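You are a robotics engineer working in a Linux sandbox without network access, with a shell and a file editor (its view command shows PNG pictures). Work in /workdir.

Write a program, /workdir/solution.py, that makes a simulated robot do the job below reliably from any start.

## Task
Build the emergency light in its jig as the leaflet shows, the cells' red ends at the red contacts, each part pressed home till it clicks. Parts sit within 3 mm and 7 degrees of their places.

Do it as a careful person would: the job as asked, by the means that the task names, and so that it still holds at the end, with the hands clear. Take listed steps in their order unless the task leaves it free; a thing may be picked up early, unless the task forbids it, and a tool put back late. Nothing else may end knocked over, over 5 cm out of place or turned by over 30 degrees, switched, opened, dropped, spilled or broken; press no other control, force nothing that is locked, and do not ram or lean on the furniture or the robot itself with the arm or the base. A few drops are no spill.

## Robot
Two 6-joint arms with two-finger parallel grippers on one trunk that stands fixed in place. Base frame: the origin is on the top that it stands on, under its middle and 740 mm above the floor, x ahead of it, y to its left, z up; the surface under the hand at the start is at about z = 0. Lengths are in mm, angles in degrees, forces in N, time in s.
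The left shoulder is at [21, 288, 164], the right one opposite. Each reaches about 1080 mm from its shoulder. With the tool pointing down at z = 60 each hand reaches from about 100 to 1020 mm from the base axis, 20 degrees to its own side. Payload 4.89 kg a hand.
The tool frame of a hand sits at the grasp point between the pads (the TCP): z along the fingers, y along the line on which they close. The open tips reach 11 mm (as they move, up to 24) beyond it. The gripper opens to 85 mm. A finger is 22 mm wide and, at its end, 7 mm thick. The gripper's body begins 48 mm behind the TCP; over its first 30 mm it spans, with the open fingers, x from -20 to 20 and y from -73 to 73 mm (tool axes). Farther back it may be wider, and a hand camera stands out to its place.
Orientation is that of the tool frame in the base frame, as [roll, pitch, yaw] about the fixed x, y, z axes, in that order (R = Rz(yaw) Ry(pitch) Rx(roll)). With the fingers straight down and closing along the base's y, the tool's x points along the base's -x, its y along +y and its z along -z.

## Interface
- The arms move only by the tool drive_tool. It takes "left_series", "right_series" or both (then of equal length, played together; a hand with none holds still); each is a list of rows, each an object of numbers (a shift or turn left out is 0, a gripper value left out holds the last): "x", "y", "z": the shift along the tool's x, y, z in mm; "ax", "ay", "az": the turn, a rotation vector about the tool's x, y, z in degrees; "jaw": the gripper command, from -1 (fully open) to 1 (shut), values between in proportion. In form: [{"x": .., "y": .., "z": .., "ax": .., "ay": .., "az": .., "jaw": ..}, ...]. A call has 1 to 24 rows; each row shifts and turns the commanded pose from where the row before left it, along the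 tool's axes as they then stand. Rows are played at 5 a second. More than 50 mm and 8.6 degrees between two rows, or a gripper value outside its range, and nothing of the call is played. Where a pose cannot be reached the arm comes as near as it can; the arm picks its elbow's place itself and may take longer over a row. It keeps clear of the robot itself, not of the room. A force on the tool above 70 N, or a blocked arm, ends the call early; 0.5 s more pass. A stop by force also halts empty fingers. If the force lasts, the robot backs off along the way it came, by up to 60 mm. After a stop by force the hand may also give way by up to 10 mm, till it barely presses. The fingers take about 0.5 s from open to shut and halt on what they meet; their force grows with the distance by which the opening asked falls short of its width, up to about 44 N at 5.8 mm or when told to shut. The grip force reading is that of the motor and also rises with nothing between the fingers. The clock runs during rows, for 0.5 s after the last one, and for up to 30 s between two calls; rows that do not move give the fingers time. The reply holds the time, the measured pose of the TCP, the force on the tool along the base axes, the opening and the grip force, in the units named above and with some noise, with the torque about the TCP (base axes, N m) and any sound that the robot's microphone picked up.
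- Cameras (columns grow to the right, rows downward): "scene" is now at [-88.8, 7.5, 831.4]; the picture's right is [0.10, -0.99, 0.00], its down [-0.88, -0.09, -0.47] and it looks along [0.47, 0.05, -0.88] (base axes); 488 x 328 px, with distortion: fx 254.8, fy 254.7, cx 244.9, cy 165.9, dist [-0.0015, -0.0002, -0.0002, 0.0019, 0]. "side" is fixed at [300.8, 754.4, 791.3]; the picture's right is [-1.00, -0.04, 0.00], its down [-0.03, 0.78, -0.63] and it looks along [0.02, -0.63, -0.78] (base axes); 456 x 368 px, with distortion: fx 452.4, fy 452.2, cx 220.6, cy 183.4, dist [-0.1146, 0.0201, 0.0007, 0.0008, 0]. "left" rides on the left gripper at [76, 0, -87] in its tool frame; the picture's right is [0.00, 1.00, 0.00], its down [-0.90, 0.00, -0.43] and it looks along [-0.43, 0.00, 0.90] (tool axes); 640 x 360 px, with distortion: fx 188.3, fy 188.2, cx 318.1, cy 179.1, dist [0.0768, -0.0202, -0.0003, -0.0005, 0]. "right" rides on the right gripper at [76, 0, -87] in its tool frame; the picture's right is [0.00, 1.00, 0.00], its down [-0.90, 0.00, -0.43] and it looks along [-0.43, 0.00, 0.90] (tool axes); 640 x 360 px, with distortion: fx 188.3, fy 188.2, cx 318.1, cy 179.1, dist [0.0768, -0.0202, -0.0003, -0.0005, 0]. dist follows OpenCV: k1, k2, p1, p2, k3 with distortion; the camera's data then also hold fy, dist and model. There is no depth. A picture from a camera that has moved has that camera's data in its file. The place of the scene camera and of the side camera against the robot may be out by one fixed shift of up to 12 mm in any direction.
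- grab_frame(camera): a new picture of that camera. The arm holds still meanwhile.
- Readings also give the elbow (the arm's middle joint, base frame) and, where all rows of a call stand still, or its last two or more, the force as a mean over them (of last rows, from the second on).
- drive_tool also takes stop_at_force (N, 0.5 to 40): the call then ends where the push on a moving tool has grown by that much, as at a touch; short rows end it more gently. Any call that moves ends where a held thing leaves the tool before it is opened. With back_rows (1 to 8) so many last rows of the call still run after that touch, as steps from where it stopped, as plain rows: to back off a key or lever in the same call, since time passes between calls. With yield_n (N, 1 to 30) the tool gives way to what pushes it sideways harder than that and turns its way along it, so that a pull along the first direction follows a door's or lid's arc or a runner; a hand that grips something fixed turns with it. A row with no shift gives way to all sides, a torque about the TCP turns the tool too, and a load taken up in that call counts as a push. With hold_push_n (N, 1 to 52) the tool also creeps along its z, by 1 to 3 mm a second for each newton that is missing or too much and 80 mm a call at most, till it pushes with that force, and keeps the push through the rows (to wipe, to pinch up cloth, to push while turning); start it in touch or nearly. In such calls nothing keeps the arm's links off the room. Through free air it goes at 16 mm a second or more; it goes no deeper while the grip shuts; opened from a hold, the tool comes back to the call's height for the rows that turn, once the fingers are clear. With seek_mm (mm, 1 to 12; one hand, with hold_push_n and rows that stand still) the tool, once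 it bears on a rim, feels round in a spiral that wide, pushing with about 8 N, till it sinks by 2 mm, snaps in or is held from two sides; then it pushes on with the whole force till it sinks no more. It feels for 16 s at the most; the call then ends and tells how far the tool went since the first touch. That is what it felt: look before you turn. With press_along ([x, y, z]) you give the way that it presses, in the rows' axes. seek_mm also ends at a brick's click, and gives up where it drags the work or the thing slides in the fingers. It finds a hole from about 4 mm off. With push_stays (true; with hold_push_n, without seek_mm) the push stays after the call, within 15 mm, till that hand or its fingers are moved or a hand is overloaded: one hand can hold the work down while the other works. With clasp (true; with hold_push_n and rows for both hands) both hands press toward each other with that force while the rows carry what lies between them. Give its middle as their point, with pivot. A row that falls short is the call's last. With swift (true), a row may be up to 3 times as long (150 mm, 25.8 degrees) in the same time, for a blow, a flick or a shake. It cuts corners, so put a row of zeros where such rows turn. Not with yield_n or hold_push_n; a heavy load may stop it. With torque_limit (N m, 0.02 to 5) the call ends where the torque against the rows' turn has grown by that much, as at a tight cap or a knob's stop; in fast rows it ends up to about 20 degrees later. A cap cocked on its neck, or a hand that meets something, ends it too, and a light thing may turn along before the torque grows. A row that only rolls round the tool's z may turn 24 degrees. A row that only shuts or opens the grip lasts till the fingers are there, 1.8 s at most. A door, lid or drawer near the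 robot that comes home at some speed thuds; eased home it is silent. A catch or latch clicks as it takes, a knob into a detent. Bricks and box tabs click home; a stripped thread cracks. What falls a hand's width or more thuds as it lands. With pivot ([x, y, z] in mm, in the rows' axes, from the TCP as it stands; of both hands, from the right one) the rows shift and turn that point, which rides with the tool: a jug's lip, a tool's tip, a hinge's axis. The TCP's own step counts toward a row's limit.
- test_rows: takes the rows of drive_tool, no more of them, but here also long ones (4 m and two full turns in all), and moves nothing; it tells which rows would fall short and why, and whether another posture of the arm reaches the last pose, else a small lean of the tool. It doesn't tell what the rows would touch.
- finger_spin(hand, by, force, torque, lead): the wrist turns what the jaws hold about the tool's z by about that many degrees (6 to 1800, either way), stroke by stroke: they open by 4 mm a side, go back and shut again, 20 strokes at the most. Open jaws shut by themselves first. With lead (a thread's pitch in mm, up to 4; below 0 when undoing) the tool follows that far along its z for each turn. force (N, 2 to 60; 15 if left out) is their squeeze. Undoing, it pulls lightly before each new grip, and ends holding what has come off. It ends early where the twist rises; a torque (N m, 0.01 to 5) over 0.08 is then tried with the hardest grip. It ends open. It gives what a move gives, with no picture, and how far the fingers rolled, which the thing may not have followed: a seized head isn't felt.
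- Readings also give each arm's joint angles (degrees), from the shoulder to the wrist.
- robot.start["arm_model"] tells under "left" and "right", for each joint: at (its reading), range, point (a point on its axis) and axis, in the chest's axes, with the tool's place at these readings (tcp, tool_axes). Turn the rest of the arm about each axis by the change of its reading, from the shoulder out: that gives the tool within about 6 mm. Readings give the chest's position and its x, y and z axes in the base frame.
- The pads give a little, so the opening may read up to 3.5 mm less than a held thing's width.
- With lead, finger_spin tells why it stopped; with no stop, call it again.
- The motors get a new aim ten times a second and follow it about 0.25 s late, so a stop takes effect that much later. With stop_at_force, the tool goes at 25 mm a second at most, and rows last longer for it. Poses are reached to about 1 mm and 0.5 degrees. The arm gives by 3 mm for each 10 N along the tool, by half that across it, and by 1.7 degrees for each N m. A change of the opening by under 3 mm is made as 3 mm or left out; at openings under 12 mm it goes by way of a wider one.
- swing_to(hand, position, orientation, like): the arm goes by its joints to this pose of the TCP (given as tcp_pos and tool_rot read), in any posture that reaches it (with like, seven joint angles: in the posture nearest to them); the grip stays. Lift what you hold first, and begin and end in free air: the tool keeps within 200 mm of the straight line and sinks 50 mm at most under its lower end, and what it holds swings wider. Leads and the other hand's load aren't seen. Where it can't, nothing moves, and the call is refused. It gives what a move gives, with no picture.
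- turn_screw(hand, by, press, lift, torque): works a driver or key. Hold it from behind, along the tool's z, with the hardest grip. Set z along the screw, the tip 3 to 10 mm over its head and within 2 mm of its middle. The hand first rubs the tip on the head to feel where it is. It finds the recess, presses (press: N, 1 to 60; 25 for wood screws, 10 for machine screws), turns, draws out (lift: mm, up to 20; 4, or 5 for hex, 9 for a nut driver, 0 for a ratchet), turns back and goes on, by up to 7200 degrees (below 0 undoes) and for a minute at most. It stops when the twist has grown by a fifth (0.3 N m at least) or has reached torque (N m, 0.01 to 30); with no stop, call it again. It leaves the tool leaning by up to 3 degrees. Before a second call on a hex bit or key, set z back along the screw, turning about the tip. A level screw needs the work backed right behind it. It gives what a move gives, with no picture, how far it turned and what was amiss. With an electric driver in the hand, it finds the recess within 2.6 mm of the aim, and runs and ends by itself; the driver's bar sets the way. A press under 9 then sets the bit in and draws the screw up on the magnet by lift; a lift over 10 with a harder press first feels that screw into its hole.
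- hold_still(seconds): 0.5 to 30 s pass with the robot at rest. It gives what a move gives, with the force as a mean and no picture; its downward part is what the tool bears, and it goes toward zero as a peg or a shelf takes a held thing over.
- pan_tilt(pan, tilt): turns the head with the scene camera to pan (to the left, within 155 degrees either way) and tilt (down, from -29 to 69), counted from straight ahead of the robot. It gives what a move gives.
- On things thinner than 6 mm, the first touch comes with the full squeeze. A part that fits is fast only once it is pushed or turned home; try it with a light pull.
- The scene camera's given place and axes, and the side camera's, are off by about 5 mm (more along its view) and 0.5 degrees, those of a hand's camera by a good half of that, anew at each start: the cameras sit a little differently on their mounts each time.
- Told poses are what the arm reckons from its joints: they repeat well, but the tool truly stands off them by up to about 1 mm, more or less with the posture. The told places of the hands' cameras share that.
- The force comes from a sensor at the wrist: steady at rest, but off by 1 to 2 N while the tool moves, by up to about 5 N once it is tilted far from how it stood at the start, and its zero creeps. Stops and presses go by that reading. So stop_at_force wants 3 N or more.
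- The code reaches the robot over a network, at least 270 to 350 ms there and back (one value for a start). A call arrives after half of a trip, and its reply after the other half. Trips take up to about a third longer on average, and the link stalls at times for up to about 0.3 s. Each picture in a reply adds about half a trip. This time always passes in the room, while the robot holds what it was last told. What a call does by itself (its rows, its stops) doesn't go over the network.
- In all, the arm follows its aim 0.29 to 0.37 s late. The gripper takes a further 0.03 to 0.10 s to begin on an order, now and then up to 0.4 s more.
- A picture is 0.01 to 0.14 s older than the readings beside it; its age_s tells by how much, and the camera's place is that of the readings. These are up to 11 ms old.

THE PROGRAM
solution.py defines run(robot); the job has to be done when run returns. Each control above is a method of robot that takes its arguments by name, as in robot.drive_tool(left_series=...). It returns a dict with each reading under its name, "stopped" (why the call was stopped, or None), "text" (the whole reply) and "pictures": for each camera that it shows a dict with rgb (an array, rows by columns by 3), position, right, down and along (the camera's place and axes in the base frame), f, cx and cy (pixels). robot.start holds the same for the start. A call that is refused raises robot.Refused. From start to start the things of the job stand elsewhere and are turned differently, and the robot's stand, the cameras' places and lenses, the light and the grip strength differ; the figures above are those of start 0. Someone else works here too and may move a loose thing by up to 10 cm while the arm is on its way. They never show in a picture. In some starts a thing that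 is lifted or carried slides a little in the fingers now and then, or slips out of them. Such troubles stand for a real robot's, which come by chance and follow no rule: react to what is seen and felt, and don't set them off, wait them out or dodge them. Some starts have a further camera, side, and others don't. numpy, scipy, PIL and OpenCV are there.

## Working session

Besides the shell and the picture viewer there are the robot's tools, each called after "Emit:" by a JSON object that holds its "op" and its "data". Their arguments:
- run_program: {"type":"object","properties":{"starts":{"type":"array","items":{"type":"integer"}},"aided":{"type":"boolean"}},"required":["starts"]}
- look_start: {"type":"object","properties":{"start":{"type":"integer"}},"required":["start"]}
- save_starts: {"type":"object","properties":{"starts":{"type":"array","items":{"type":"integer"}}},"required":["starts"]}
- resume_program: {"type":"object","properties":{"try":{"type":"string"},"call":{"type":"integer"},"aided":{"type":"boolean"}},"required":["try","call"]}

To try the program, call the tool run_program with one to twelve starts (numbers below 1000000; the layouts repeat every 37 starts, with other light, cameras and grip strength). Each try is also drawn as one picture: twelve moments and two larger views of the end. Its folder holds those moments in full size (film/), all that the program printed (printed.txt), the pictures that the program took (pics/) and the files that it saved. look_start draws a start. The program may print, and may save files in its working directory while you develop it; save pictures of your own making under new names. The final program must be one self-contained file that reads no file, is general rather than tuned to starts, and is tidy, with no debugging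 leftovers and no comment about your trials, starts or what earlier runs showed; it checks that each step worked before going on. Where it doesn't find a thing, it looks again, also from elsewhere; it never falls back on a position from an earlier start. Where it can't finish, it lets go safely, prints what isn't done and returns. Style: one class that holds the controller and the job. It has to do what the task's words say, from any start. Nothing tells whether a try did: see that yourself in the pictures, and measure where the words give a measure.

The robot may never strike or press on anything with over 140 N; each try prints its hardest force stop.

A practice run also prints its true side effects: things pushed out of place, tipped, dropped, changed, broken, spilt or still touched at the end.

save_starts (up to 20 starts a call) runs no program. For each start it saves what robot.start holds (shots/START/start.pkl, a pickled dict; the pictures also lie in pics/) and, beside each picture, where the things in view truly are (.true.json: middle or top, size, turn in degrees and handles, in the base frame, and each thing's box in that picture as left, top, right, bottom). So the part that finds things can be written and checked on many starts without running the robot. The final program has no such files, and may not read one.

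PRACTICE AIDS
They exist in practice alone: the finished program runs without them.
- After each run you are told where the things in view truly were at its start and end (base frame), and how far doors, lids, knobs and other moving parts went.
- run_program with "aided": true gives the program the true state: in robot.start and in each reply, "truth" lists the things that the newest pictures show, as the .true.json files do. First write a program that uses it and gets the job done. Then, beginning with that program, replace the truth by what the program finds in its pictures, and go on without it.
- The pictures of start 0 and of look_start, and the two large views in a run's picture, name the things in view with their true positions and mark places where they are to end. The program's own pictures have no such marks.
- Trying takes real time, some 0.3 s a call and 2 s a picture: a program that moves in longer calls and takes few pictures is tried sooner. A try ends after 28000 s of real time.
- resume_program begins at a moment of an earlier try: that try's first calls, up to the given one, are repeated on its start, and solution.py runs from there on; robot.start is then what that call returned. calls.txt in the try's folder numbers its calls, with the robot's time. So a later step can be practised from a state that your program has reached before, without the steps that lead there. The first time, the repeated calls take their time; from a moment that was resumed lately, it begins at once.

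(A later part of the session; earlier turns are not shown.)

```bash
cd /workdir/dev; cat src/d_find.py src/e_plan.py
```

```text
    # ---- Finding things ----

    def sharpness(self, view, points):
        """How well a picture shows points on the bench: pixels per mm, less at a slant, 0 where they are hidden."""
        eye = view.pose[:3, 3]
        shown = self.in_sight(view, points)
        for T, screen in ((self.housing, SHELL), (self.leaflet, LEAFLET)):
            if T is not None:
                shown[shown] = pierce(screen, apply(inv(T), eye), apply(inv(T), points[shown]))[:, 0] > 1
        return shown * view.f / np.maximum(self.project(view, points)[1], 20) * (eye[2] - points[..., 2]) / norm(points - eye, axis=-1)

    @staticmethod
    def grid(middle, half, step, height):
        axes = [m + np.arange(-h, h + step / 2, step) for m, h in zip(middle, half)]
        return np.dstack(np.meshgrid(*axes, [height], indexing='ij'))

    def chart(self, views, middle, half, step, height=10.):
        """The bench from above, from the best view of each place: how like each colour it looks there."""
        places = self.grid(middle, half, step, height)
        total, weight = 1e-20 * MAT, 1e-20
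        for view in views:
            steepness = (view.pose[2, 3] - height) / norm(places - view.pose[:3, 3], axis=2)
            share = (self.sharpness(view, places) * steepness)[..., None] ** 8
            total = total + share * cv2.remap(view.rgb, self.project(view, places)[0].astype(np.float32), None, cv2.INTER_LINEAR)
            weight = weight + share
        shades = np.where(weight > 1e-15, likeness(np.float32(total / weight)), np.float32(.25))
        return Record(views=views, places=places, step=step, likeness=shades * self.on_mat(places)[..., None])

    @staticmethod
    def claim(chart, T, size, margin=2.):
        """Takes the ground under a box out of a chart."""
        corners = apply(T, block(0, (0, 0, 0), np.add(size, 2 * margin))[1])[:, :2]
        cells = ((corners - chart.places[0, 0, :2]) / chart.step).round().astype(np.int32)[:, ::-1]
        mask = cv2.fillConvexPoly(np.zeros(chart.places.shape[:2], np.uint8), cv2.convexHull(cells), 1)
        chart.likeness[mask > 0] = 0

    @staticmethod
    def stencil(shape, rest, step):
        """Weights for each colour that reward the top view of a model and mark down its main colour round it."""
        radius = int(norm(apply(rest, shape.points)[:, :2], axis=1).max() / step) + 4
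        ticks = np.arange(-2 * radius, 2 * radius + 1) * step / 2
        ground = np.dstack(np.meshgrid(ticks, ticks, [0.], indexing='ij'))
        enter = np.array([pierce(shape, apply(inv(rest), UP * 1e5), apply(inv(rest), row)) for row in ground])
        covered, low = np.isfinite(enter.min(2)), np.isfinite(enter.min(2)) & (enter.min(2) > 1 - 45 / 1e5)
        colours = shape.colours[enter.argmin(2)]
        masks = {colour: low & (colours == colour) for colour in np.unique(colours[low])}
        shares = {colour: np.sqrt(mask.sum()) for colour, mask in masks.items()}
        weights = {colour: masks[colour] / (share * sum(shares.values())) for colour, share in shares.items()}
        gap = cv2.distanceTransform(np.uint8(~low), cv2.DIST_L2, 3)
        ring = ~covered & (gap > 1) & (gap < 6)
        main = max(shares, key=shares.get)
        weights[main] = weights[main] - .8 * ring / ring.sum()
        return radius, {colour: cv2.blur(np.float32(4 * w), (2, 2)) for colour, w in weights.items()}

    def matches(self, chart, shape, rest, span, count):
        """The poses at which a model that lies as `rest` says agrees best with a chart, with their scores and the search's step."""
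        length, extent = 2 * norm(apply(rest, shape.points)[:, :2], axis=1).max(), np.ptp(apply(rest, shape.points)[:, :2], axis=0)
        every = int(length / chart.step / 50) + 1
        step, places = chart.step * every, chart.places[every // 2::every, every // 2::every]
        radius, weights = self.stencil(shape, rest, step)
        maps = {c: cv2.blur(np.float32(chart.likeness[..., c]), (every, every))[every // 2::every, every // 2::every] for c in weights}
        yaws = np.linspace(0, span, int(np.radians(span) * length / step / 3) + 1, endpoint=False)
        scores = np.zeros((len(yaws), *places.shape[:2]), np.float32)
        for score, yaw in zip(scores, yaws):
            turn = cv2.getRotationMatrix2D((2 * radius, 2 * radius), yaw, .5) - [[0, 0, radius], [0, 0, radius]]
            for colour, weight in weights.items():
                score += cv2.filter2D(maps[colour], -1, cv2.warpAffine(weight, turn, (2 * radius + 1,) * 2), borderType=cv2.BORDER_CONSTANT)
        for _ in range(count):
            k, i, j = np.unravel_index(scores.argmax(), scores.shape)
            if scores[k, i, j] < .12:
                return
            yield float(scores[k, i, j]), pose(*places[i, j, :2], 0, yaws[k]) @ rest, step
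            alike = abs((yaws - yaws[k] + span / 2) % max(span, 1) - span / 2) < 50
            near = (abs((places - places[i, j]) @ pose(yaw=yaws[k])[:3, :2]) < np.maximum(.6 * extent, 2.5 * step)).all(2)
            scores[alike[:, None, None] & near] = 0

    def finds(self, chart, shape, rests, count):
        """Fits of a model to the pictures of a chart, begun at its best matches there; the most convincing first."""
        fits = []
        for rest, span in rests:
            for score, T, step in self.matches(chart, shape, rest, span, count):
                probes = apply(T, shape.points[::len(shape.points) // 12]) * (1, 1, 0) + UP * 26
                worth = [np.median(self.sharpness(view, probes)) for view in chart.views]
                views = [chart.views[i] for i in np.argsort(worth)[-3:] if worth[i] >= .65 * max(worth)]
                reach = np.geomspace(max(4., (1.2 * step + 6) * max(worth)), 1.5, 6)
                spread = (6, 6, .01, .01, .01, 10 if span else .01)
                tries = [self.fit([view], shape, T, spread, reach).pose for view in views]
                fit = max((self.fit(views, shape, P, spread, (3, 2, 1.5)) for P in tries), key=lambda fit: fit.support)
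                fit.merit = score + fit.support * (fit.support > .35)
                fits.append(fit)
        return sorted(fits, key=lambda fit: -fit.merit)

    def pick_out(self, chart, name, count, more=()):
        """Picks up to so many loose things of a kind from a chart and further fits, and takes them out of the chart."""
        kind, found, disturbed = KINDS[name], [], name in self.disturbed
        rests = [(T, kind.span) for T in kind.rests] + [(T, max(kind.span, 180)) for T in kind.tumbles if disturbed]
        fits = [*self.finds(chart, kind.shape, rests, 3 * count + 2 + 4 * disturbed), *more]
        for fit in fits:
            fit.merit /= 1 + sum(other == name and norm(place - fit.pose[:2, 3]) < 15 for other, place in self.mirages)
        for fit in sorted(fits, key=lambda fit: -fit.merit):
            spots = self.outline(kind, fit.pose)
            if (len(found) < count and fit.merit > (.25 if disturbed else .7)
                    and all(self.box_gaps(spots, (inv([other.pose]), kind.size / 2)).min() > -3 for other in found)):
                found.append(fit)
                if fit.merit > .7:
                    self.claim(chart, fit.pose, kind.size)
        return found

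    def strange(self, view, others):
        """How like each colour the pixels look, except where the jig, the work or other things account for that colour."""
        solids = placed(self.housing, self.assembly.solids + [block(RED, T[:3, 3], size) for T, size in JIG_BOXES])
        solids += [solid for thing in others for solid in placed(thing.pose, KINDS[thing.name].shape.solids)]
        known, shades = np.full(view.depth.shape, len(PALETTE), np.uint8), likeness(view.rgb)
        for colour, corners in sorted(solids, key=lambda solid: solid[1][:, 2].mean()):
            pixels, depth = self.project(view, corners)
            if depth.min() > 10:
                cv2.fillConvexPoly(known, cv2.convexHull(pixels.round().astype(np.int32)), colour)
        saturation = np.ptp(view.rgb, axis=2, keepdims=True) / (view.rgb.max(2, keepdims=True) + .15)
        shades[..., :WHITE] = np.clip(saturation * 8 - 1.2, 0, 1) * np.clip(shades[..., :WHITE] * 4 - 1, 0, 1)
        for colour in range(len(PALETTE)):
            shades[cv2.dilate(np.uint8(known == colour), np.ones((5, 5))) > 0, colour] = 0
        return shades

    def search(self, name, views, middle, half, guesses, others=()):
        """Fits of a part that may lie at any height and slant in a region, the most convincing first."""
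        kind, charts, starts = KINDS[name], [], [(.3, T) for T in guesses]
        step, shades = max(1.5, kind.size.max() / 25 if not kind.long else 3.), [self.strange(view, others) for view in views]
        for height in range(8, 56, 9):
            places = self.grid(middle, half, step, height)
            total, count = np.zeros((*places.shape[:2], len(PALETTE))), np.zeros((*places.shape[:2], 1))
            for view, shade in zip(views, shades):
                shown = self.in_sight(view, places)
                columns, rows = self.project(view, places[shown])[0].round().astype(int).T
                total[shown] += shade[rows, columns]
                count[shown] += 1
            charts.append(Record(places=places, step=step, likeness=total / np.maximum(count, 1)))
        for rest in kind.rests[:1] + kind.tumbles:
            found = [(score, shifted(T, UP * max(0., chart.places[0, 0, 2] - T[2, 3])))
                     for chart in charts for score, T, _ in self.matches(chart, kind.shape, rest, 360, 4)]
            starts += sorted(found, key=lambda start: -start[0])[:10]
        fits = []
        for score, T in starts:
            slant = 3 if kind.long else 12
            fit = self.fit(views, kind.shape, T, (4, 4, 4, slant, slant, slant), (8, 6, 5, 4, 3, 2, 1.5, 1.5))
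            fit.merit = score + fit.support * (fit.support > .35)
            fits.append(fit)
        return sorted(fits, key=lambda fit: -fit.merit)

    def bench_chart(self, views, step=2.5):
        middle, half = ((380, 0), (280, 510)) if self.housing is None else (self.housing[:2, 3] + (-20, 10), (385, 595))
        return self.cleared(self.chart(views, middle, half, step))

    def cleared(self, chart):
        """A chart without the ground that the jig and the leaflet take up."""
        for T, boxes in ((self.housing, JIG_BOXES + HOUSING_BOXES), (self.leaflet, [(pose(), (192, 420, 1))])):
            for box, size in boxes if T is not None else ():
                self.claim(chart, T @ box, size)
        return chart

    # ---- Choosing grasps ----

    @staticmethod
    def outline(kind, T):
        """Small spheres over the faces of a part at pose T."""
        axes = [np.linspace(2 - s / 2, s / 2 - 2, int(min(s / 14 + 2, 14))) for s in kind.size[:2]]
        points = np.array(list(itertools.product(*axes, (2 - kind.size[2] / 2, kind.size[2] / 2 - 2))))
        return np.c_[apply(T, points), np.full(len(points), 2.)]

    @staticmethod
    def standoff(T):
        """The pose from which the camera sees what the fingers will take at T."""
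        return shifted(T @ pose(z=-34), UP * 8)

    @staticmethod
    def awkwardness(posture, body_gap):
        radius, roll = posture[1], abs(posture[5])
        return 4 * max(0., 26 - body_gap) + abs(radius - 420) / 15 + max(0., 240 - radius) + roll / 25 + max(0., roll - 155)

    def strain(self, hand, T, opening, boxes):
        """How awkward it is to bring the fingers to T and lift them again; None if they cannot."""
        poses = [T, self.line(T, self.standoff(T), 22.)[1], self.standoff(T), shifted(T, UP * 10)]
        postures = np.array([self.posture(hand, P) for P in poses])
        if not self.links(hand, postures)[2].all():
            return None
        room, body = self.clearance(hand, postures, opening, boxes, other=PARK[OTHER[hand]])
        if room.min() < 0 or body.min() < 0:
            return None
        return self.awkwardness(postures[0], body.min())

    def take_cost(self, hand, T, width, boxes):
        """The strain of a grasp at T and the widest opening that has room there, or None."""
        for spare, penalty in ((12, 0), (7, 12)):
            cost = self.strain(hand, T, width + spare, boxes)
            if cost is not None:
                return cost + penalty, width + spare

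    def beside(self, thing):
        """The obstacles to a grasp of this thing; for one that has fallen, the work is taken piece by piece."""
        if thing.flat:
            return self.obstacles([thing] + [t for t in self.things if t.name == 'rest' and thing.name == 'cell' and thing.pose[2, 3] > 10])
        pieces = [(pose(*(corners.min(0) + corners.max(0)) / 2), np.ptp(corners, axis=0)) for _, corners in self.assembly.solids]
        return self.obstacles([thing] + [t for t in self.things if t.seated], pieces + POST_BOXES)

    def seatings(self, thing, seat):
        """For each hand and each of the two fitting grasps, the easiest way to hold a part in its seat."""
        kind, ways = KINDS[thing.name], {}
        boxes = self.obstacles([t for t in self.things if t.seated or t is thing], [])
        for hand, flip, turn in itertools.product(HANDS, (0, 180), (0, 180)[:len(kind.turns)]):
            target = seat @ pose(yaw=turn)
            cost = self.strain(hand, self.housing @ target @ pose(yaw=flip) @ kind.grip, kind.width + 8, boxes)
            if cost is not None and cost < ways.get((hand, flip), (np.inf,))[0]:
                ways[hand, flip] = cost, target
        return ways

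    def fittings(self, name, at, boxes, seatings):
        """Plans that take a part from the pose `at` straight into its seat, easiest first."""
        kind, plans = KINDS[name], []
        for (hand, flip), (cost, target) in seatings.items():
            grip = pose(yaw=flip) @ kind.grip
            for turn in (t for t in kind.turns if t < 180):
                T = at @ pose(yaw=turn) @ grip
                take = self.take_cost(hand, T, kind.width, boxes) if T[2, 2] < -.4 else None
                if take:
                    plans.append(Record(hand=hand, turn=turn, grip=grip, width=kind.width, opening=take[1], target=target,
                                        final=True, cost=cost + take[0], key=(hand, flip, turn)))
        return sorted(plans, key=lambda plan: plan.cost)

    def pinches(self, thing, cramped):
        """Where the fingers can take a thing: fingertips, closing direction, width and a penalty. Cramped places call for more ways."""
        kind = KINDS[thing.name]
        (middle, size), across = kind.handle, kind.across
        if self.lean(kind, thing.pose) > 45:
            middle, size, across = np.zeros(3), kind.size, range(3)
        for turn, i in itertools.product([t for t in kind.turns if t < 180], range(3) if cramped else across):
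            axes = (thing.pose @ pose(yaw=turn))[:3, :3].T
            if size[i] > 60 or abs(axes[i, 2]) > (.55 if cramped else .3) or (kind.turns == ROUND and i != 0 and (i, turn) != (2, 0)):
                continue
            j, k = sorted({0, 1, 2} - {i}, key=lambda axis: abs(axes[axis, 2]))
            depth = min(size[j] / max(abs(axes[j, 2]), .01), size[k] / abs(axes[k, 2]))
            slides = [0, 40, -40, 80, -80, 115, -115] * bool(kind.long) or [0, 7, -7, 15, -15][:5 if cramped else 1]
            for slide, rise in itertools.product(slides, (1.8, 5, 9, 13) if cramped else (1.8,)):
                if abs(slide) < size[j] / 2 + 1 and rise < depth - 4:
                    tips = apply(thing.pose, middle) + axes[j] * slide + UP * (rise - depth / 2)
                    penalty = abs(slide) / (4 if kind.long else 1) + rise + 40 * abs(axes[i, 2])
                    yield tips, np.degrees(np.arctan2(axes[i, 1], axes[i, 0])) - 90, size[i], penalty

    def holds(self, thing):
        """Grasps not tried yet that can lift a thing from where it lies, easiest first."""
        boxes, holds = self.beside(thing), []
        for cramped in (False, True):
            for (tips, yaw, width, penalty), hand, spin, tilt in itertools.product(self.pinches(thing, cramped), HANDS, (0, 180), TILTS):
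                lean, key = 11 * np.sin(np.radians(tilt)), (hand, round((yaw + spin) % 360 / 20), tilt, round(penalty / 5))
                T = grasp(tips + UP * abs(lean) - pose(yaw=yaw + spin)[:3, 0] * lean, yaw + spin, width, tilt)
                take = key not in thing.failed and self.take_cost(hand, T, width, boxes)
                if take:
                    holds.append(Record(hand=hand, turn=0, grip=inv(thing.pose) @ T, width=width, opening=take[1], target=None,
                                        final=False, cost=take[0] + abs(tilt) / 3 + penalty, key=key))
            if holds:
                break
        return sorted(holds, key=lambda hold: hold.cost)

    @staticmethod
    def lean(kind, T):
        """By how many degrees a part at pose T is tipped out of the way in which it should lie."""
        return np.degrees(np.arccos(np.clip(max(T[2, :3] @ (kind.rests[0] @ pose(yaw=turn))[2, :3] for turn in kind.turns[::len(kind.turns) // 2 or 1]), -1, 1)))

    def laid(self, kind, held, opening):
        """How to set down a part that lies in the hand as `held` says: how badly it will then lie, and its pose over the spot."""
        ways, spheres = [], hand_spheres(opening)
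        for tilt in range(-50, 62, 3):
            tool = pose(pitch=tilt) @ DOWN
            T = tool @ held
            bottom, fingers = T[2, 3] - abs(T[2, :3]) @ kind.size / 2, (apply(tool, spheres[:, :3])[:, 2] - spheres[:, 3]).min() - .5
            ways.append((self.lean(kind, T) + 4 * max(0., bottom - fingers) + abs(tilt) / 10, shifted(T, -np.r_[T[:2, 3], min(bottom, fingers)])))
        return min(ways, key=lambda way: way[0])

    def free_spots(self, thing):
        """Clear places on the bench to put a thing down, the handiest first."""
        spots = np.array([(x, y, 6, 0) for x in range(170, 600, 30) for y in range(-450, 481, 30)], float)
        room = self.box_gaps(spots, self.obstacles([thing]))[:, :-1].min(1)
        size = np.sort(KINDS[thing.name].size)
        cost = (norm(spots[:, :2] - thing.pose[:2, 3], axis=1) + norm(spots[:, :2] - self.housing[:2, 3], axis=1)
                - 5 * np.minimum(room, 75))
        return [spots[i, :2] for i in np.argsort(cost) if room[i] > size[1] / 2 + 22
                and all(norm(spots[i, :2] - self.base[hand][:2]) > 250 for hand in HANDS)]

    def transfers(self, thing, seatings):
        """Plans that put a part down in the clear, turned so that a fitting grasp is easy."""
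        kind, boxes, holds = KINDS[thing.name], self.obstacles([thing]), self.holds(thing)[:8]
        for spot in self.free_spots(thing)[:120:2] if holds else ():
            plans = []
            for yaw in range(0, 360, 30):
                target = pose(*spot, 0, yaw) @ kind.rests[0]
                if self.box_gaps(self.outline(kind, target), boxes)[:, :-1].min() < 15:
                    continue
                onward = self.fittings(thing.name, target, boxes, seatings)[:1]
                easy = onward and onward[0].cost < 36 and onward[0].opening > kind.width + 8
                for hold in holds if easy else ():
                    cost = self.strain(hold.hand, target @ hold.grip, hold.opening, boxes)
                    if cost is not None and cost < 50:
                        cost += hold.cost + onward[0].cost + 10 * (hold.hand != onward[0].hand)
                        plans.append(Record(**{**vars(hold), 'target': target, 'cost': cost}))
            yield from sorted(plans, key=lambda plan: plan.cost)

    def plans(self, thing, seat):
        """The ways to get a part on toward its seat, in the order of preference. Those without a target just set it aside."""
        kind = KINDS[thing.name]
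        if thing.flat:
            seatings = self.seatings(thing, seat)
            direct = self.fittings(thing.name, thing.pose, self.beside(thing), seatings)
            yield from (plan for plan in direct if plan.cost < 60)
            yield from itertools.islice(self.transfers(thing, seatings), 12)
            yield from (plan for plan in direct if plan.cost >= 60)
        yield from sorted(self.holds(thing), key=lambda hold: hold.cost / 2 + self.laid(kind, inv(hold.grip), hold.width + 9)[0])
```

```bash
cd /workdir/dev; cat src/e_watch.py src/f_job.py
```

```text
    # ---- Keeping track of the bench ----

    def viewpoints(self, point, distance):
        """Hands and tool poses from which a hand camera sees a point from that far, easiest first."""
        boxes, found = self.obstacles(floor=HEADROOM), []
        turns = [pose(yaw=yaw, pitch=tilt) @ DOWN for yaw in range(-150, 181, 30) for tilt in (-12, 5, 20, 35, 50)]
        poses = [shifted(T, point - T[:3, :3] @ (LENS + SIGHT * distance)) for T in turns]
        sights = np.array([np.linspace(point + UP * 10, apply(T, LENS), 12) for T in poses])
        for hand in HANDS:
            postures = np.array([self.posture(hand, T) for T in poses])
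            room, body = self.clearance(hand, postures, 85., boxes, other=PARK[OTHER[hand]])
            screens = np.concatenate([self.links(hand, postures)[1][:, :28], np.tile(MAST, (len(poses), 1, 1))], 1)
            open_sight = (norm(sights[:, :, None] - screens[:, None, :, :3], axis=3) - screens[:, None, :, 3]).min((1, 2))
            far_side = max(0., SIDE[hand] * point[1])
            found += [(self.awkwardness(posture, gap) + abs(posture[5]) / 10 + 200 * (1 + T[2, :3] @ SIGHT) + far_side / 5
                       + 5 * max(0., 20 - sight), hand, T)
                      for T, posture, free, gap, sight in zip(poses, postures, room, body, open_sight) if free > 3 and gap > 5 and sight > 0]
        return [way[1:] for way in sorted(found, key=lambda way: way[0])]

    def aim(self, point, distance):
        """Brings a hand's camera to look at a point from about that far, and returns its picture if it can get there."""
        for farther in (0, 60, 150):
            for hand, T in self.viewpoints(np.array(point, float), distance + farther)[:6]:
                self.park(OTHER[hand])
                if self.travel(hand, T, 85.):
                    return self.look(hand)

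    def close_views(self, spots):
        """Close pictures from over some spots."""
        spots = sorted(spots, key=lambda spot: min(norm(spot - self.tcp(hand)[:3, 3]) for hand in HANDS))
        return list(filter(None, (self.aim(spot, 160.) for spot in spots)))

    def overview(self):
        """Looks over the bench from high up, finds the jig and the leaflet, and returns the pictures."""
        for hand in HANDS:
            self.park(hand)
            self.grip(hand, 85.)
        views = [self.look(hand) for hand in HANDS]
        self.leaflet = None
        for point in ((330, 0, 0), (450, 200, 0), (450, -200, 0), None):
            if self.housing is None:
                fits = self.finds(self.bench_chart(views), self.assembly, [(pose(), 360)], 4)
                self.housing = fits[0].pose if fits and fits[0].support > .35 and fits[0].merit > .7 else None
            fits = self.finds(self.bench_chart(views), LEAFLET, [(pose(), 360)], 4)
            fits = [fit for fit in fits if fit.pose[0, 0] > .5 and fit.support > .35 and fit.merit > .7]
            if self.housing is not None and fits:
                self.leaflet = fits[0].pose
                return views
            if point:
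                views += filter(None, [self.aim(point, 420)])
        raise self.Setback(f'the {"housing" if self.housing is None else "leaflet"} is not to be seen')

    def check_leaflet(self):
        """Makes sure with a parked hand's camera that the leaflet still stands where the arms expect it."""
        for hand in [hand for hand in HANDS if self.parked(hand)]:
            fit = self.fit([self.look(hand)], LEAFLET, self.leaflet, (4, 4, .01, .01, .01, 1))
            if fit.expected > 100 and fit.support > .4 and norm(fit.pose[:3, 3] - self.leaflet[:3, 3]) < 8:
                return
        self.overview()

    def look_round(self, views, need, distance):
        """Adds pictures to a list till they show all the open bench at least that sharply."""
        spots = self.housing[:3, 3] + [(x, y, 10) for x in range(-340, 320, 30) for y in range(-570, 571, 30)]
        bases = [self.base[hand] for hand in HANDS] + [np.zeros(3)]
        inside = self.box_gaps(np.c_[spots, 0 * spots[:, 0]], self.obstacles(self.things)).min(1) < 5
        spots = spots[~inside & (np.min([norm(spots[:, :2] - base[:2], axis=1) for base in bases], axis=0) > 85) & (spots[:, 0] > -20)]
        for view in views:
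            spots = spots[self.sharpness(view, spots) < need]
        while len(spots) > 8:
            near = norm(spots[:, None] - spots, axis=2) < distance / 2.5
            point = spots[near[near.sum(1).argmax()]].mean(0)
            view = self.aim(point, distance)
            spots = spots[(norm(spots - point, axis=1) > distance / 4 + norm(spots - point, axis=1).min())]
            if view:
                views.append(view)
                spots = spots[self.sharpness(view, spots) < need]

    def take_stock(self, views, in_housing):
        """Finds all loose things anew in the pictures, and tells whether each of them was seen for sure."""
        chart, before, sure = self.bench_chart(views), self.things, True
        self.things = [thing for thing in before if thing.seated]
        for name, kind in KINDS.items():
            wanted = kind.count - sum(thing.name == name for thing in self.things)
            fits = self.pick_out(chart, name, wanted, in_housing.get(name, ())) if wanted else []
            sure &= sum(fit.merit > .9 for fit in fits) == wanted
            for fit in fits:
                same = [old for old in before if old.name == name and not old.seated and norm(old.pose[:2, 3] - fit.pose[:2, 3]) < 6]
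                self.things.append(same[0] if same else Record(name=name, pose=fit.pose, flat=True, seated=False, failed=set(), attempts=0))
        return sure

    def survey(self, closely):
        """Looks over the bench, more closely each time, till all that lies on it or has fallen into the housing has been found."""
        views, in_housing = self.overview(), {}
        close = self.close_views(apply(self.housing, [(0, y, 24) for y in ((-122, -40, 40, 122) if self.disturbed else (-122, 122))]))
        self.sight_housing(close, pose(z=12), (3, 3, 1, .2, .2, 1))
        for name in self.disturbed:
            guesses = [t.pose for t in self.things if t.name == name and not t.seated and self.over_housing(t.pose)]
            in_housing[name] = self.search(name, close, self.housing[:2, 3], (75, 195), guesses)[:1]
        views += close
        for need, distance in ((.25, 300), (.45, 220)):
            self.look_round(views, need, distance)
            if self.take_stock(views, in_housing) and not closely:
                break
        self.surveyed = True

    def over_housing(self, T):
        return bool((abs(apply(inv(self.housing), T[:3, 3])[:2]) < (45, 170)).all())

    @staticmethod
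    def settle(thing, T):
        """Notes where a thing was seen, turned as nearly as it was known before."""
        turned = [T @ pose(yaw=turn) for turn in KINDS[thing.name].turns]
        thing.pose = max(turned, key=lambda P: np.trace(P[:3, :3].T @ thing.pose[:3, :3]))

    def choose(self, name, place):
        """The loose part of a kind to try next; one that has fallen into the housing comes first."""
        things = [thing for thing in self.things if thing.name == name and not thing.seated]
        if not things:
            raise self.Setback(f'no {name} is to be seen')
        return min(things, key=lambda thing: (not self.over_housing(thing.pose), thing.attempts, norm(thing.pose[:3, 3] - place)))

    def refit(self, views, thing):
        """Fits a loose thing to pictures; False if it is not where it was."""
        kind = KINDS[thing.name]
        if thing.flat:
            starts = [shifted(thing.pose, UP * (rest[2, 3] - thing.pose[2, 3])) for rest in kind.rests]
            fits = [self.fit(views, kind.shape, T, (3, 3, .01, .01, .01, 4 if kind.span else .01)) for T in starts]
        else:
            fits = [self.fit(views, kind.shape, thing.pose, (2, 2, 1, 2, 2, 2))]
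        fit = max(fits, key=lambda fit: fit.support)
        if fit.support < (.42 if thing.flat else .25) or fit.expected < 20:
            return False
        self.settle(thing, fit.pose)
        return True

    def inspect(self, thing):
        """Looks closely at a part, to see just how it and its neighbours lie."""
        kind, disturbed = KINDS[thing.name], thing.name in self.disturbed
        spots = apply(thing.pose, [(0, -120, 0), (0, 120, 0)] if kind.long else [(0, 0, 0)])
        round_it = [thing.pose[:3, 3] + 55 * pose(yaw=yaw)[:3, 0] for yaw in (0, 120, 240)]
        views = thing.views = self.close_views(spots) + self.close_views(round_it * disturbed)
        others = [t for t in self.things if t is not thing and not t.seated]
        for other in others:
            probes = self.outline(KINDS[other.name], other.pose)[:, :3] + UP * 12
            self.refit([view for view in views if self.sharpness(view, probes).min() > .7], other)
        if views and not (self.find_fallen if disturbed else self.find_lying)(thing, views, others):
            self.mirages.append((thing.name, thing.pose[:2, 3]))
            raise self.Setback(f'the {thing.name} is not where it was')
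        if views and thing.name == 'grommet' and thing.flat:
            self.find_top(thing, [*views, self.look(views[-1].hand)])

    def find_lying(self, thing, views, others):
        """Finds a part that lies as it should near where it was."""
        kind = KINDS[thing.name]
        chart = self.cleared(self.chart(views, thing.pose[:2, 3], [norm(kind.size) / 2 + 25] * 2, max(1., kind.size.max() / 100)))
        for other in others:
            if other.name == thing.name:
                self.claim(chart, other.pose, kind.size, -2.)
        for fit in self.pick_out(chart, thing.name, 1):
            self.settle(thing, fit.pose)
            return self.refit(views, thing)
        return False

    def find_fallen(self, thing, views, others):
        """Finds a part near where it was, however it has come to lie."""
        kind = KINDS[thing.name]
        fits = self.search(thing.name, views, thing.pose[:2, 3], [norm(kind.size) / 2 + 25] * 2, [thing.pose], others)
        best = max(fits, key=lambda fit: fit.support)
        if best.support < .35:
            return False
        thing.pose, thing.flat = best.pose, False
        level = [fit.pose for fit in fits if self.lean(kind, fit.pose) < 15 and fit.support > best.support - .1]
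        if level and level[0][2, 3] < kind.rests[-1][2, 3] + 5 and not self.over_housing(level[0]):
            T = pose(*level[0][:2, 3], 0, np.degrees(np.arctan2(level[0][1, 0], level[0][0, 0])))
            flat = max((self.fit(views, kind.shape, T @ rest, (3, 3, .01, .01, .01, 4)) for rest in kind.rests), key=lambda fit: fit.support)
            alone = self.box_gaps(self.outline(kind, flat.pose), self.obstacles([thing]))[:, :-1].min() > 0
            if flat.support > best.support - (.3 if alone else .1):
                thing.pose, thing.flat = flat.pose, True
        return True

    def find_top(self, grommet, views):
        """Tells the top of a lying grommet from its other sides by the pale boss, which sits off the middle of its face."""
        def paleness(T):
            spots = apply(T, np.c_[radii * np.cos(angles), np.full(len(radii), 6.8 * np.sign(T[2, 1])), 1.4 + radii * np.sin(angles)])
            shades = [cv2.remap(view.rgb[..., 0], self.project(view, spots)[0].astype(np.float32)[None], None, cv2.INTER_LINEAR)[0] for view in views]
            return np.mean(shades, axis=0) @ np.sign(5.3 - radii)

        radii, angles = np.repeat([3.9, 4.6, 6., 6.7], 36), np.radians(np.arange(144) * 10)
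        fits = [self.fit(views, KINDS['grommet'].shape, grommet.pose @ pose(pitch=turn), (3, 3, .01, .01, .01, 4)) for turn in (0, 90, 180, 270)]
        grommet.pose = max(fits, key=lambda fit: paleness(fit.pose) + 20 * fit.support).pose

    def locate(self, thing, hand):
        """Takes a last look at a part that the fingers are about to take."""
        view, before = self.look(hand), thing.pose
        if not self.refit([view], thing) or norm(thing.pose[:2, 3] - before[:2, 3]) > 7:
            raise self.Setback(f'the {thing.name} has moved')
        thing.pose = before
        self.refit([view, *thing.views], thing)

    def sight_load(self, seat=None):
        """Sees how the held part lies in the fingers and, over a seat, just where that seat is."""
        load = self.load
        view, kind = self.look(load.hand), KINDS[load.thing.name]
        T = view.tool @ load.held
        frame = shifted(view.tool, T[:3, 3] - view.tool[:3, 3])
        fit = self.fit([view], kind.shape, T, (.01, .3, .01, .01, .01, .1) if kind.long else (1.2, .3, .4, .1, .7, .2), frame=frame)
        if fit.support > .4:
            load.held = inv(view.tool) @ fit.pose
        if seat is not None:
            for _, corners in kind.shape.solids:
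                self.blank(view, apply(view.tool @ load.held, corners + 1.5 * np.sign(corners - corners.mean(0))))
            self.sight_housing([view], seat)

    def sight_housing(self, views, seat, spread=(.7, .7, .7, .2, .2, .2)):
        """Corrects the housing's place so that a seat in it is where pictures show it."""
        fit = self.fit(views, self.assembly, self.housing, spread, (4, 3, 2, 1.5, 1.5), self.housing @ seat)
        if fit.support > .35 and fit.expected > 150:
            turned = pose(yaw=np.degrees(np.arctan2(fit.pose[1, 0], fit.pose[0, 0])))
            self.housing = shifted(turned, ((fit.pose - turned) @ seat)[:3, 3] * (1, 1, 0))

    def confirm(self, thing, seat, hand):
        """Whether a picture shows a part in its seat."""
        return self.fit([self.look(hand)], KINDS[thing.name].shape, self.housing @ seat, (1, 1, .5, .2, .2, .5), (3, 2, 1.5)).support > .3
    # ---- Handling the parts ----

    def take(self, thing, plan):
        """Looks at a part from just short of the grasp, takes it and lifts it. False if the arm cannot get there."""
        hand, grip = plan.hand, pose(yaw=plan.turn) @ plan.grip
        self.park(OTHER[hand])
        if not self.travel(hand, self.standoff(thing.pose @ grip), plan.opening, [thing.pose @ grip]):
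            return False
        self.locate(thing, hand)
        self.seize(thing, hand, thing.pose @ grip, inv(plan.grip), plan.width, plan.opening)
        return True

    def seize(self, thing, hand, T, held, width, opening):
        """Closes the fingers on a part at tool pose T, where it lies in the hand as `held` says, and lifts it."""
        if not self.drive(hand, self.rows(self.line(self.tcp(hand), T @ pose(z=-16), 5.) + self.line(T @ pose(z=-16), T, 4.)[1:]) + [STILL],
                          stop_at_force=6.):
            raise self.Setback(f'the fingers met something beside the {thing.name}')
        miss = (inv(T) @ self.tcp(hand))[:3, 3]
        if not -4.5 < self.grip(hand, 0) - width < 2.5:
            self.grip(hand, opening)
            raise self.Setback(f'the fingers did not close on the {thing.name}')
        held = pose(x=-miss[0], z=-miss[2]) @ held
        self.load = Record(hand=hand, thing=thing, held=held, width=self.width(hand), spheres=self.outline(KINDS[thing.name], held))
        T = self.tcp(hand)
        lift = [T, shifted(T, UP * 10), shifted(T, UP * 28)]
        if not self.in_reach(hand, lift):
            lift[2] = self.standoff(T)
        self.drive(hand, self.rows(lift[:1] + self.line(*lift[1:], 10.)) + [STILL])
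        self.check_hold()

    def check_hold(self):
        load = self.load
        load.thing.pose = self.tcp(load.hand) @ load.held
        if self.width(load.hand) < load.width - 5:
            self.load = None
            raise self.Setback(f'the {load.thing.name} has slipped out of the fingers')

    def lower(self, hand, T):
        """Lines the hand up over pose T and lowers it till it touches; tells how far over T it has stopped."""
        self.move(hand, shifted(T, UP * (self.tcp(hand)[2, 3] - T[2, 3])))
        self.move(hand, shifted(T, UP * -4), 4., stop_at_force=4.)
        return self.tcp(hand)[2, 3] - T[2, 3]

    def seek(self, hand):
        """Feels round with a light downward push till the held part sinks in."""
        self.drive(hand, [STILL], hold_push_n=10., seek_mm=4., press_along=[-float(v) for v in self.tcp(hand)[2, :3]])

    def bear_down(self, hand, limit):
        """Pushes straight down, harder step by step, till the part clicks or the force nears the limit, then eases off."""
        start, rest, depth = self.tcp(hand), self.reading[hand + '_force'][2], 0.
        while not self.clicked and depth < 24:
            step = min(6., (limit - self.reading[hand + '_force'][2] + rest) / STIFFNESS)
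            if step < 1.2:
                break
            depth += step
            if not self.drive(hand, self.rows(self.line(start, shifted(start, UP * -step), 3.)) + [STILL]):
                return
        sunk = start[2, 3] - self.tcp(hand)[2, 3]
        if depth - sunk > 1.5:
            self.drive(hand, self.rows([start, shifted(start, UP * (depth - sunk - 1))]))

    def release(self, spare=6.):
        load, self.load = self.load, None
        load.thing.pose, load.thing.failed = self.tcp(load.hand) @ load.held, set()
        self.grip(load.hand, load.width + spare)
        self.back_off(load.hand)

    def back_off(self, hand):
        T = self.tcp(hand)
        self.drive(hand, self.rows(self.line(T, T @ pose(z=-12), 12.) + self.line(T @ pose(z=-12), self.standoff(T), 14.)[1:]) + [STILL])

    def carry(self, target, height):
        """Carries the held part to a height over a pose, and sees how it lies in the fingers there."""
        hand, T = self.load.hand, target @ inv(self.load.held)
        arrived = self.travel(hand, shifted(T, UP * height), then=[T])
        self.check_hold()
        return arrived

    def put_down(self, target):
        """Sets the held part down on the bench. False if the arm cannot get there."""
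        hand, thing = self.load.hand, self.load.thing
        if not self.carry(target, 30):
            return False
        self.sight_load()
        gap = self.lower(hand, target @ inv(self.load.held))
        self.check_hold()
        if gap > 9:
            self.move(hand, shifted(self.tcp(hand), UP * 25))
            return False
        self.release(9.)
        thing.pose = shifted(thing.pose, UP * (target[2, 3] - thing.pose[2, 3]))
        return True

    def set_aside(self):
        """Puts the held part down on the nearest free spot that the arm can reach, turned toward how it should lie."""
        load = self.load
        kind, boxes = KINDS[load.thing.name], self.obstacles([load.thing])
        laid = self.laid(kind, load.held, load.width + 9)[1]
        self.disturbed.add(load.thing.name)
        for limit, spot in itertools.product((40, np.inf), self.free_spots(load.thing)):
            targets = [pose(*spot, 0, yaw) @ laid for yaw in range(0, 360, 30)]
            costs = [(self.strain(load.hand, T @ inv(load.held), load.width + 9, boxes), T) for T in targets
                     if self.box_gaps(self.outline(kind, T), boxes)[:, :-1].min() > 12]
            costs = [(cost, T) for cost, T in costs if cost is not None and cost < limit]
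            if costs and self.put_down(min(costs, key=lambda way: way[0])[1]):
                return
        raise self.Setback(f'there is no place to put the {load.thing.name} down')

    def fit_in(self, seat):
        """Brings the held part into the guides of its seat, pushes it as far as the fingers may and lets go."""
        hand, thing = self.load.hand, self.load.thing
        kind = KINDS[thing.name]
        if not self.carry(self.housing @ seat, kind.hover):
            raise self.Setback(f'the {hand} hand finds no way to the seat of the {thing.name}')
        for _ in range(2):
            self.sight_load(seat)
            home = self.housing @ seat @ inv(self.load.held)
            self.clicked = False
            self.lower(hand, home)
            for feel in range(2 if kind.long else 4):
                if feel:
                    self.seek(hand)
                self.check_hold()
                if kind.force and not self.clicked and self.tcp(hand)[2, 3] - home[2, 3] < kind.mouth + 5 * (feel > 0 or kind.long):
                    self.bear_down(hand, kind.force)
                if self.clicked or self.tcp(hand)[2, 3] - home[2, 3] < kind.caught:
                    return self.release()
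            self.move(hand, shifted(self.tcp(hand), UP * (home[2, 3] + kind.hover - self.tcp(hand)[2, 3])), 8.)
        raise self.Setback(f'the {thing.name} does not enter its seat')

    def press(self, thing, seat):
        """Presses a part home with the shut fingertips, and tells how far it then stands over its seat."""
        kind, gaps = KINDS[thing.name], []
        boxes = self.obstacles([t for t in self.things if t.seated or t is thing], [])
        for point in kind.push:
            ways = [(hand, grasp(apply(self.housing @ seat, point), yaw, 0)) for hand in HANDS for yaw in (0, 180)]
            ways = [(self.strain(hand, T, 0, boxes), hand, T) for hand, T in ways]
            ways = [(cost + 30 * self.parked(hand), hand, T) for cost, hand, T in ways if cost is not None]
            for _, hand, T in sorted(ways, key=lambda way: way[0]):
                self.park(OTHER[hand])
                if self.travel(hand, shifted(T, UP * 32), 0., [T]):
                    break
            else:
                raise self.Setback(f'no hand can press the {thing.name}')
            if -3.5 < self.lower(hand, T) < kind.caught + 1:
                self.bear_down(hand, 56. if kind.clicks else 20.)
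            gaps.append(self.tcp(hand)[2, 3] - T[2, 3])
            self.back_off(hand)
        return hand, max(gaps, key=abs)

    def take_out(self, thing, seat, gap):
        """Lifts a part that would not go home out of its guides and sets it aside."""
        kind = KINDS[thing.name]
        for (hand, flip), (_, target) in sorted(self.seatings(thing, seat).items(), key=lambda way: way[1][0]):
            grip = pose(yaw=flip) @ kind.grip
            T = shifted(self.housing @ target, UP * gap) @ grip
            self.park(OTHER[hand])
            if self.travel(hand, self.standoff(T), kind.width + 7, [T]):
                self.seize(thing, hand, T, inv(grip), kind.width, kind.width + 7)
                return self.set_aside()

    # ---- The job ----

    def lodged(self, thing, seat):
        """Whether a part has come to stand in the guides of its seat."""
        kind = KINDS[thing.name]
        offsets = [inv(self.housing @ seat) @ thing.pose @ pose(yaw=turn) for turn in kind.turns]
        corners = block(0, (0, 0, 0), kind.size)[1]
        return any((abs(apply(T, corners) - corners) < (5, 5, kind.caught + 3)).all() and norm(T[:2, 3]) < 2.5 for T in offsets)

    def bring(self, thing, seat):
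        """Gets a part into the guides of its seat, by way of free spots where need be."""
        for _ in range(6):
            self.inspect(thing)
            if self.lodged(thing, seat) and 'press' not in thing.failed:
                return thing.failed.add('press')
            for plan in itertools.islice((plan for plan in self.plans(thing, seat) if plan.key not in thing.failed), 30):
                thing.failed.add(plan.key)
                if self.take(thing, plan):
                    break
            else:
                thing.failed.clear()
                raise self.Setback(f'no hand can take the {thing.name}')
            if plan.final:
                return self.fit_in(plan.target)
            if plan.target is None or not self.put_down(plan.target):
                self.set_aside()
        raise self.Setback(f'the {thing.name} does not come to lie as needed')

    def install(self, thing, seat):
        """Fits one part and makes sure that it is home."""
        kind, self.clicked = KINDS[thing.name], False
        self.bring(thing, seat)
        if not self.clicked:
            hand, gap = self.press(thing, seat)
            if not (self.clicked or abs(gap) < (.8 if kind.clicks else 2.) and self.confirm(thing, seat, hand)):
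                if -2 < gap < kind.mouth:
                    self.take_out(thing, seat, gap)
                raise self.Setback(f'the {thing.name} is not home')
        thing.pose, thing.seated = self.housing @ seat, True
        self.assembly = model(self.assembly.solids + placed(seat, kind.shape.solids), 2.5)
        if all(t.seated for t in self.things if t.name == thing.name):
            self.disturbed.discard(thing.name)

    def recover(self):
        """Frees the hands after a setback and gets them off the bench."""
        if self.load and self.width(self.load.hand) < self.load.width - 5:
            self.load.thing.pose = self.tcp(self.load.hand) @ self.load.held
            self.load = None
        for hand in HANDS:
            if self.tcp(hand)[2, 3] < 62:
                if self.load:
                    self.move(hand, shifted(self.tcp(hand), UP * 25), 10.)
                else:
                    self.back_off(hand)
        if self.load:
            self.set_aside()

    def step(self, name, seat):
        """Carries out one step of the leaflet, with new attempts after setbacks."""
        for attempt in range(ATTEMPTS):
            try:
                self.recover()
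                if self.surveyed:
                    self.check_leaflet()
                else:
                    self.survey(closely=attempt > 1)
                thing = self.choose(name, apply(self.housing, seat[:3, 3]))
                thing.attempts += 1
                return self.install(thing, seat)
            except self.Setback as setback:
                print(f'Trying again: {setback}.')
                self.surveyed = False
                self.disturbed.add(name)
        raise self.Setback(f'the {name} could not be fitted')

    def let_go(self):
        """Lowers a part that is still held onto whatever is under it, and opens the fingers."""
        if self.load:
            T = self.tcp(self.load.hand)
            self.lower(self.load.hand, shifted(T, -UP * T[2, 3]))
            self.release()

    def retire(self):
        """Leaves the hands empty and clear of the work."""
        for action in (self.recover, self.let_go, *(lambda hand=hand: self.park(hand) for hand in HANDS)):
            try:
                action()
            except (self.Setback, self.robot.Refused) as trouble:
                print(f'While clearing the hands: {trouble}.')

    def run(self):
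        left = list(STEPS)
        try:
            while left:
                self.step(left[0][0], pose(*left[0][1]))
                left.pop(0)
            print('The emergency light is built.')
        except (self.Setback, self.robot.Refused) as trouble:
            print(f'Stopped: {trouble}. Not fitted: {", ".join(name for name, _ in left)}.')
        self.retire()
```

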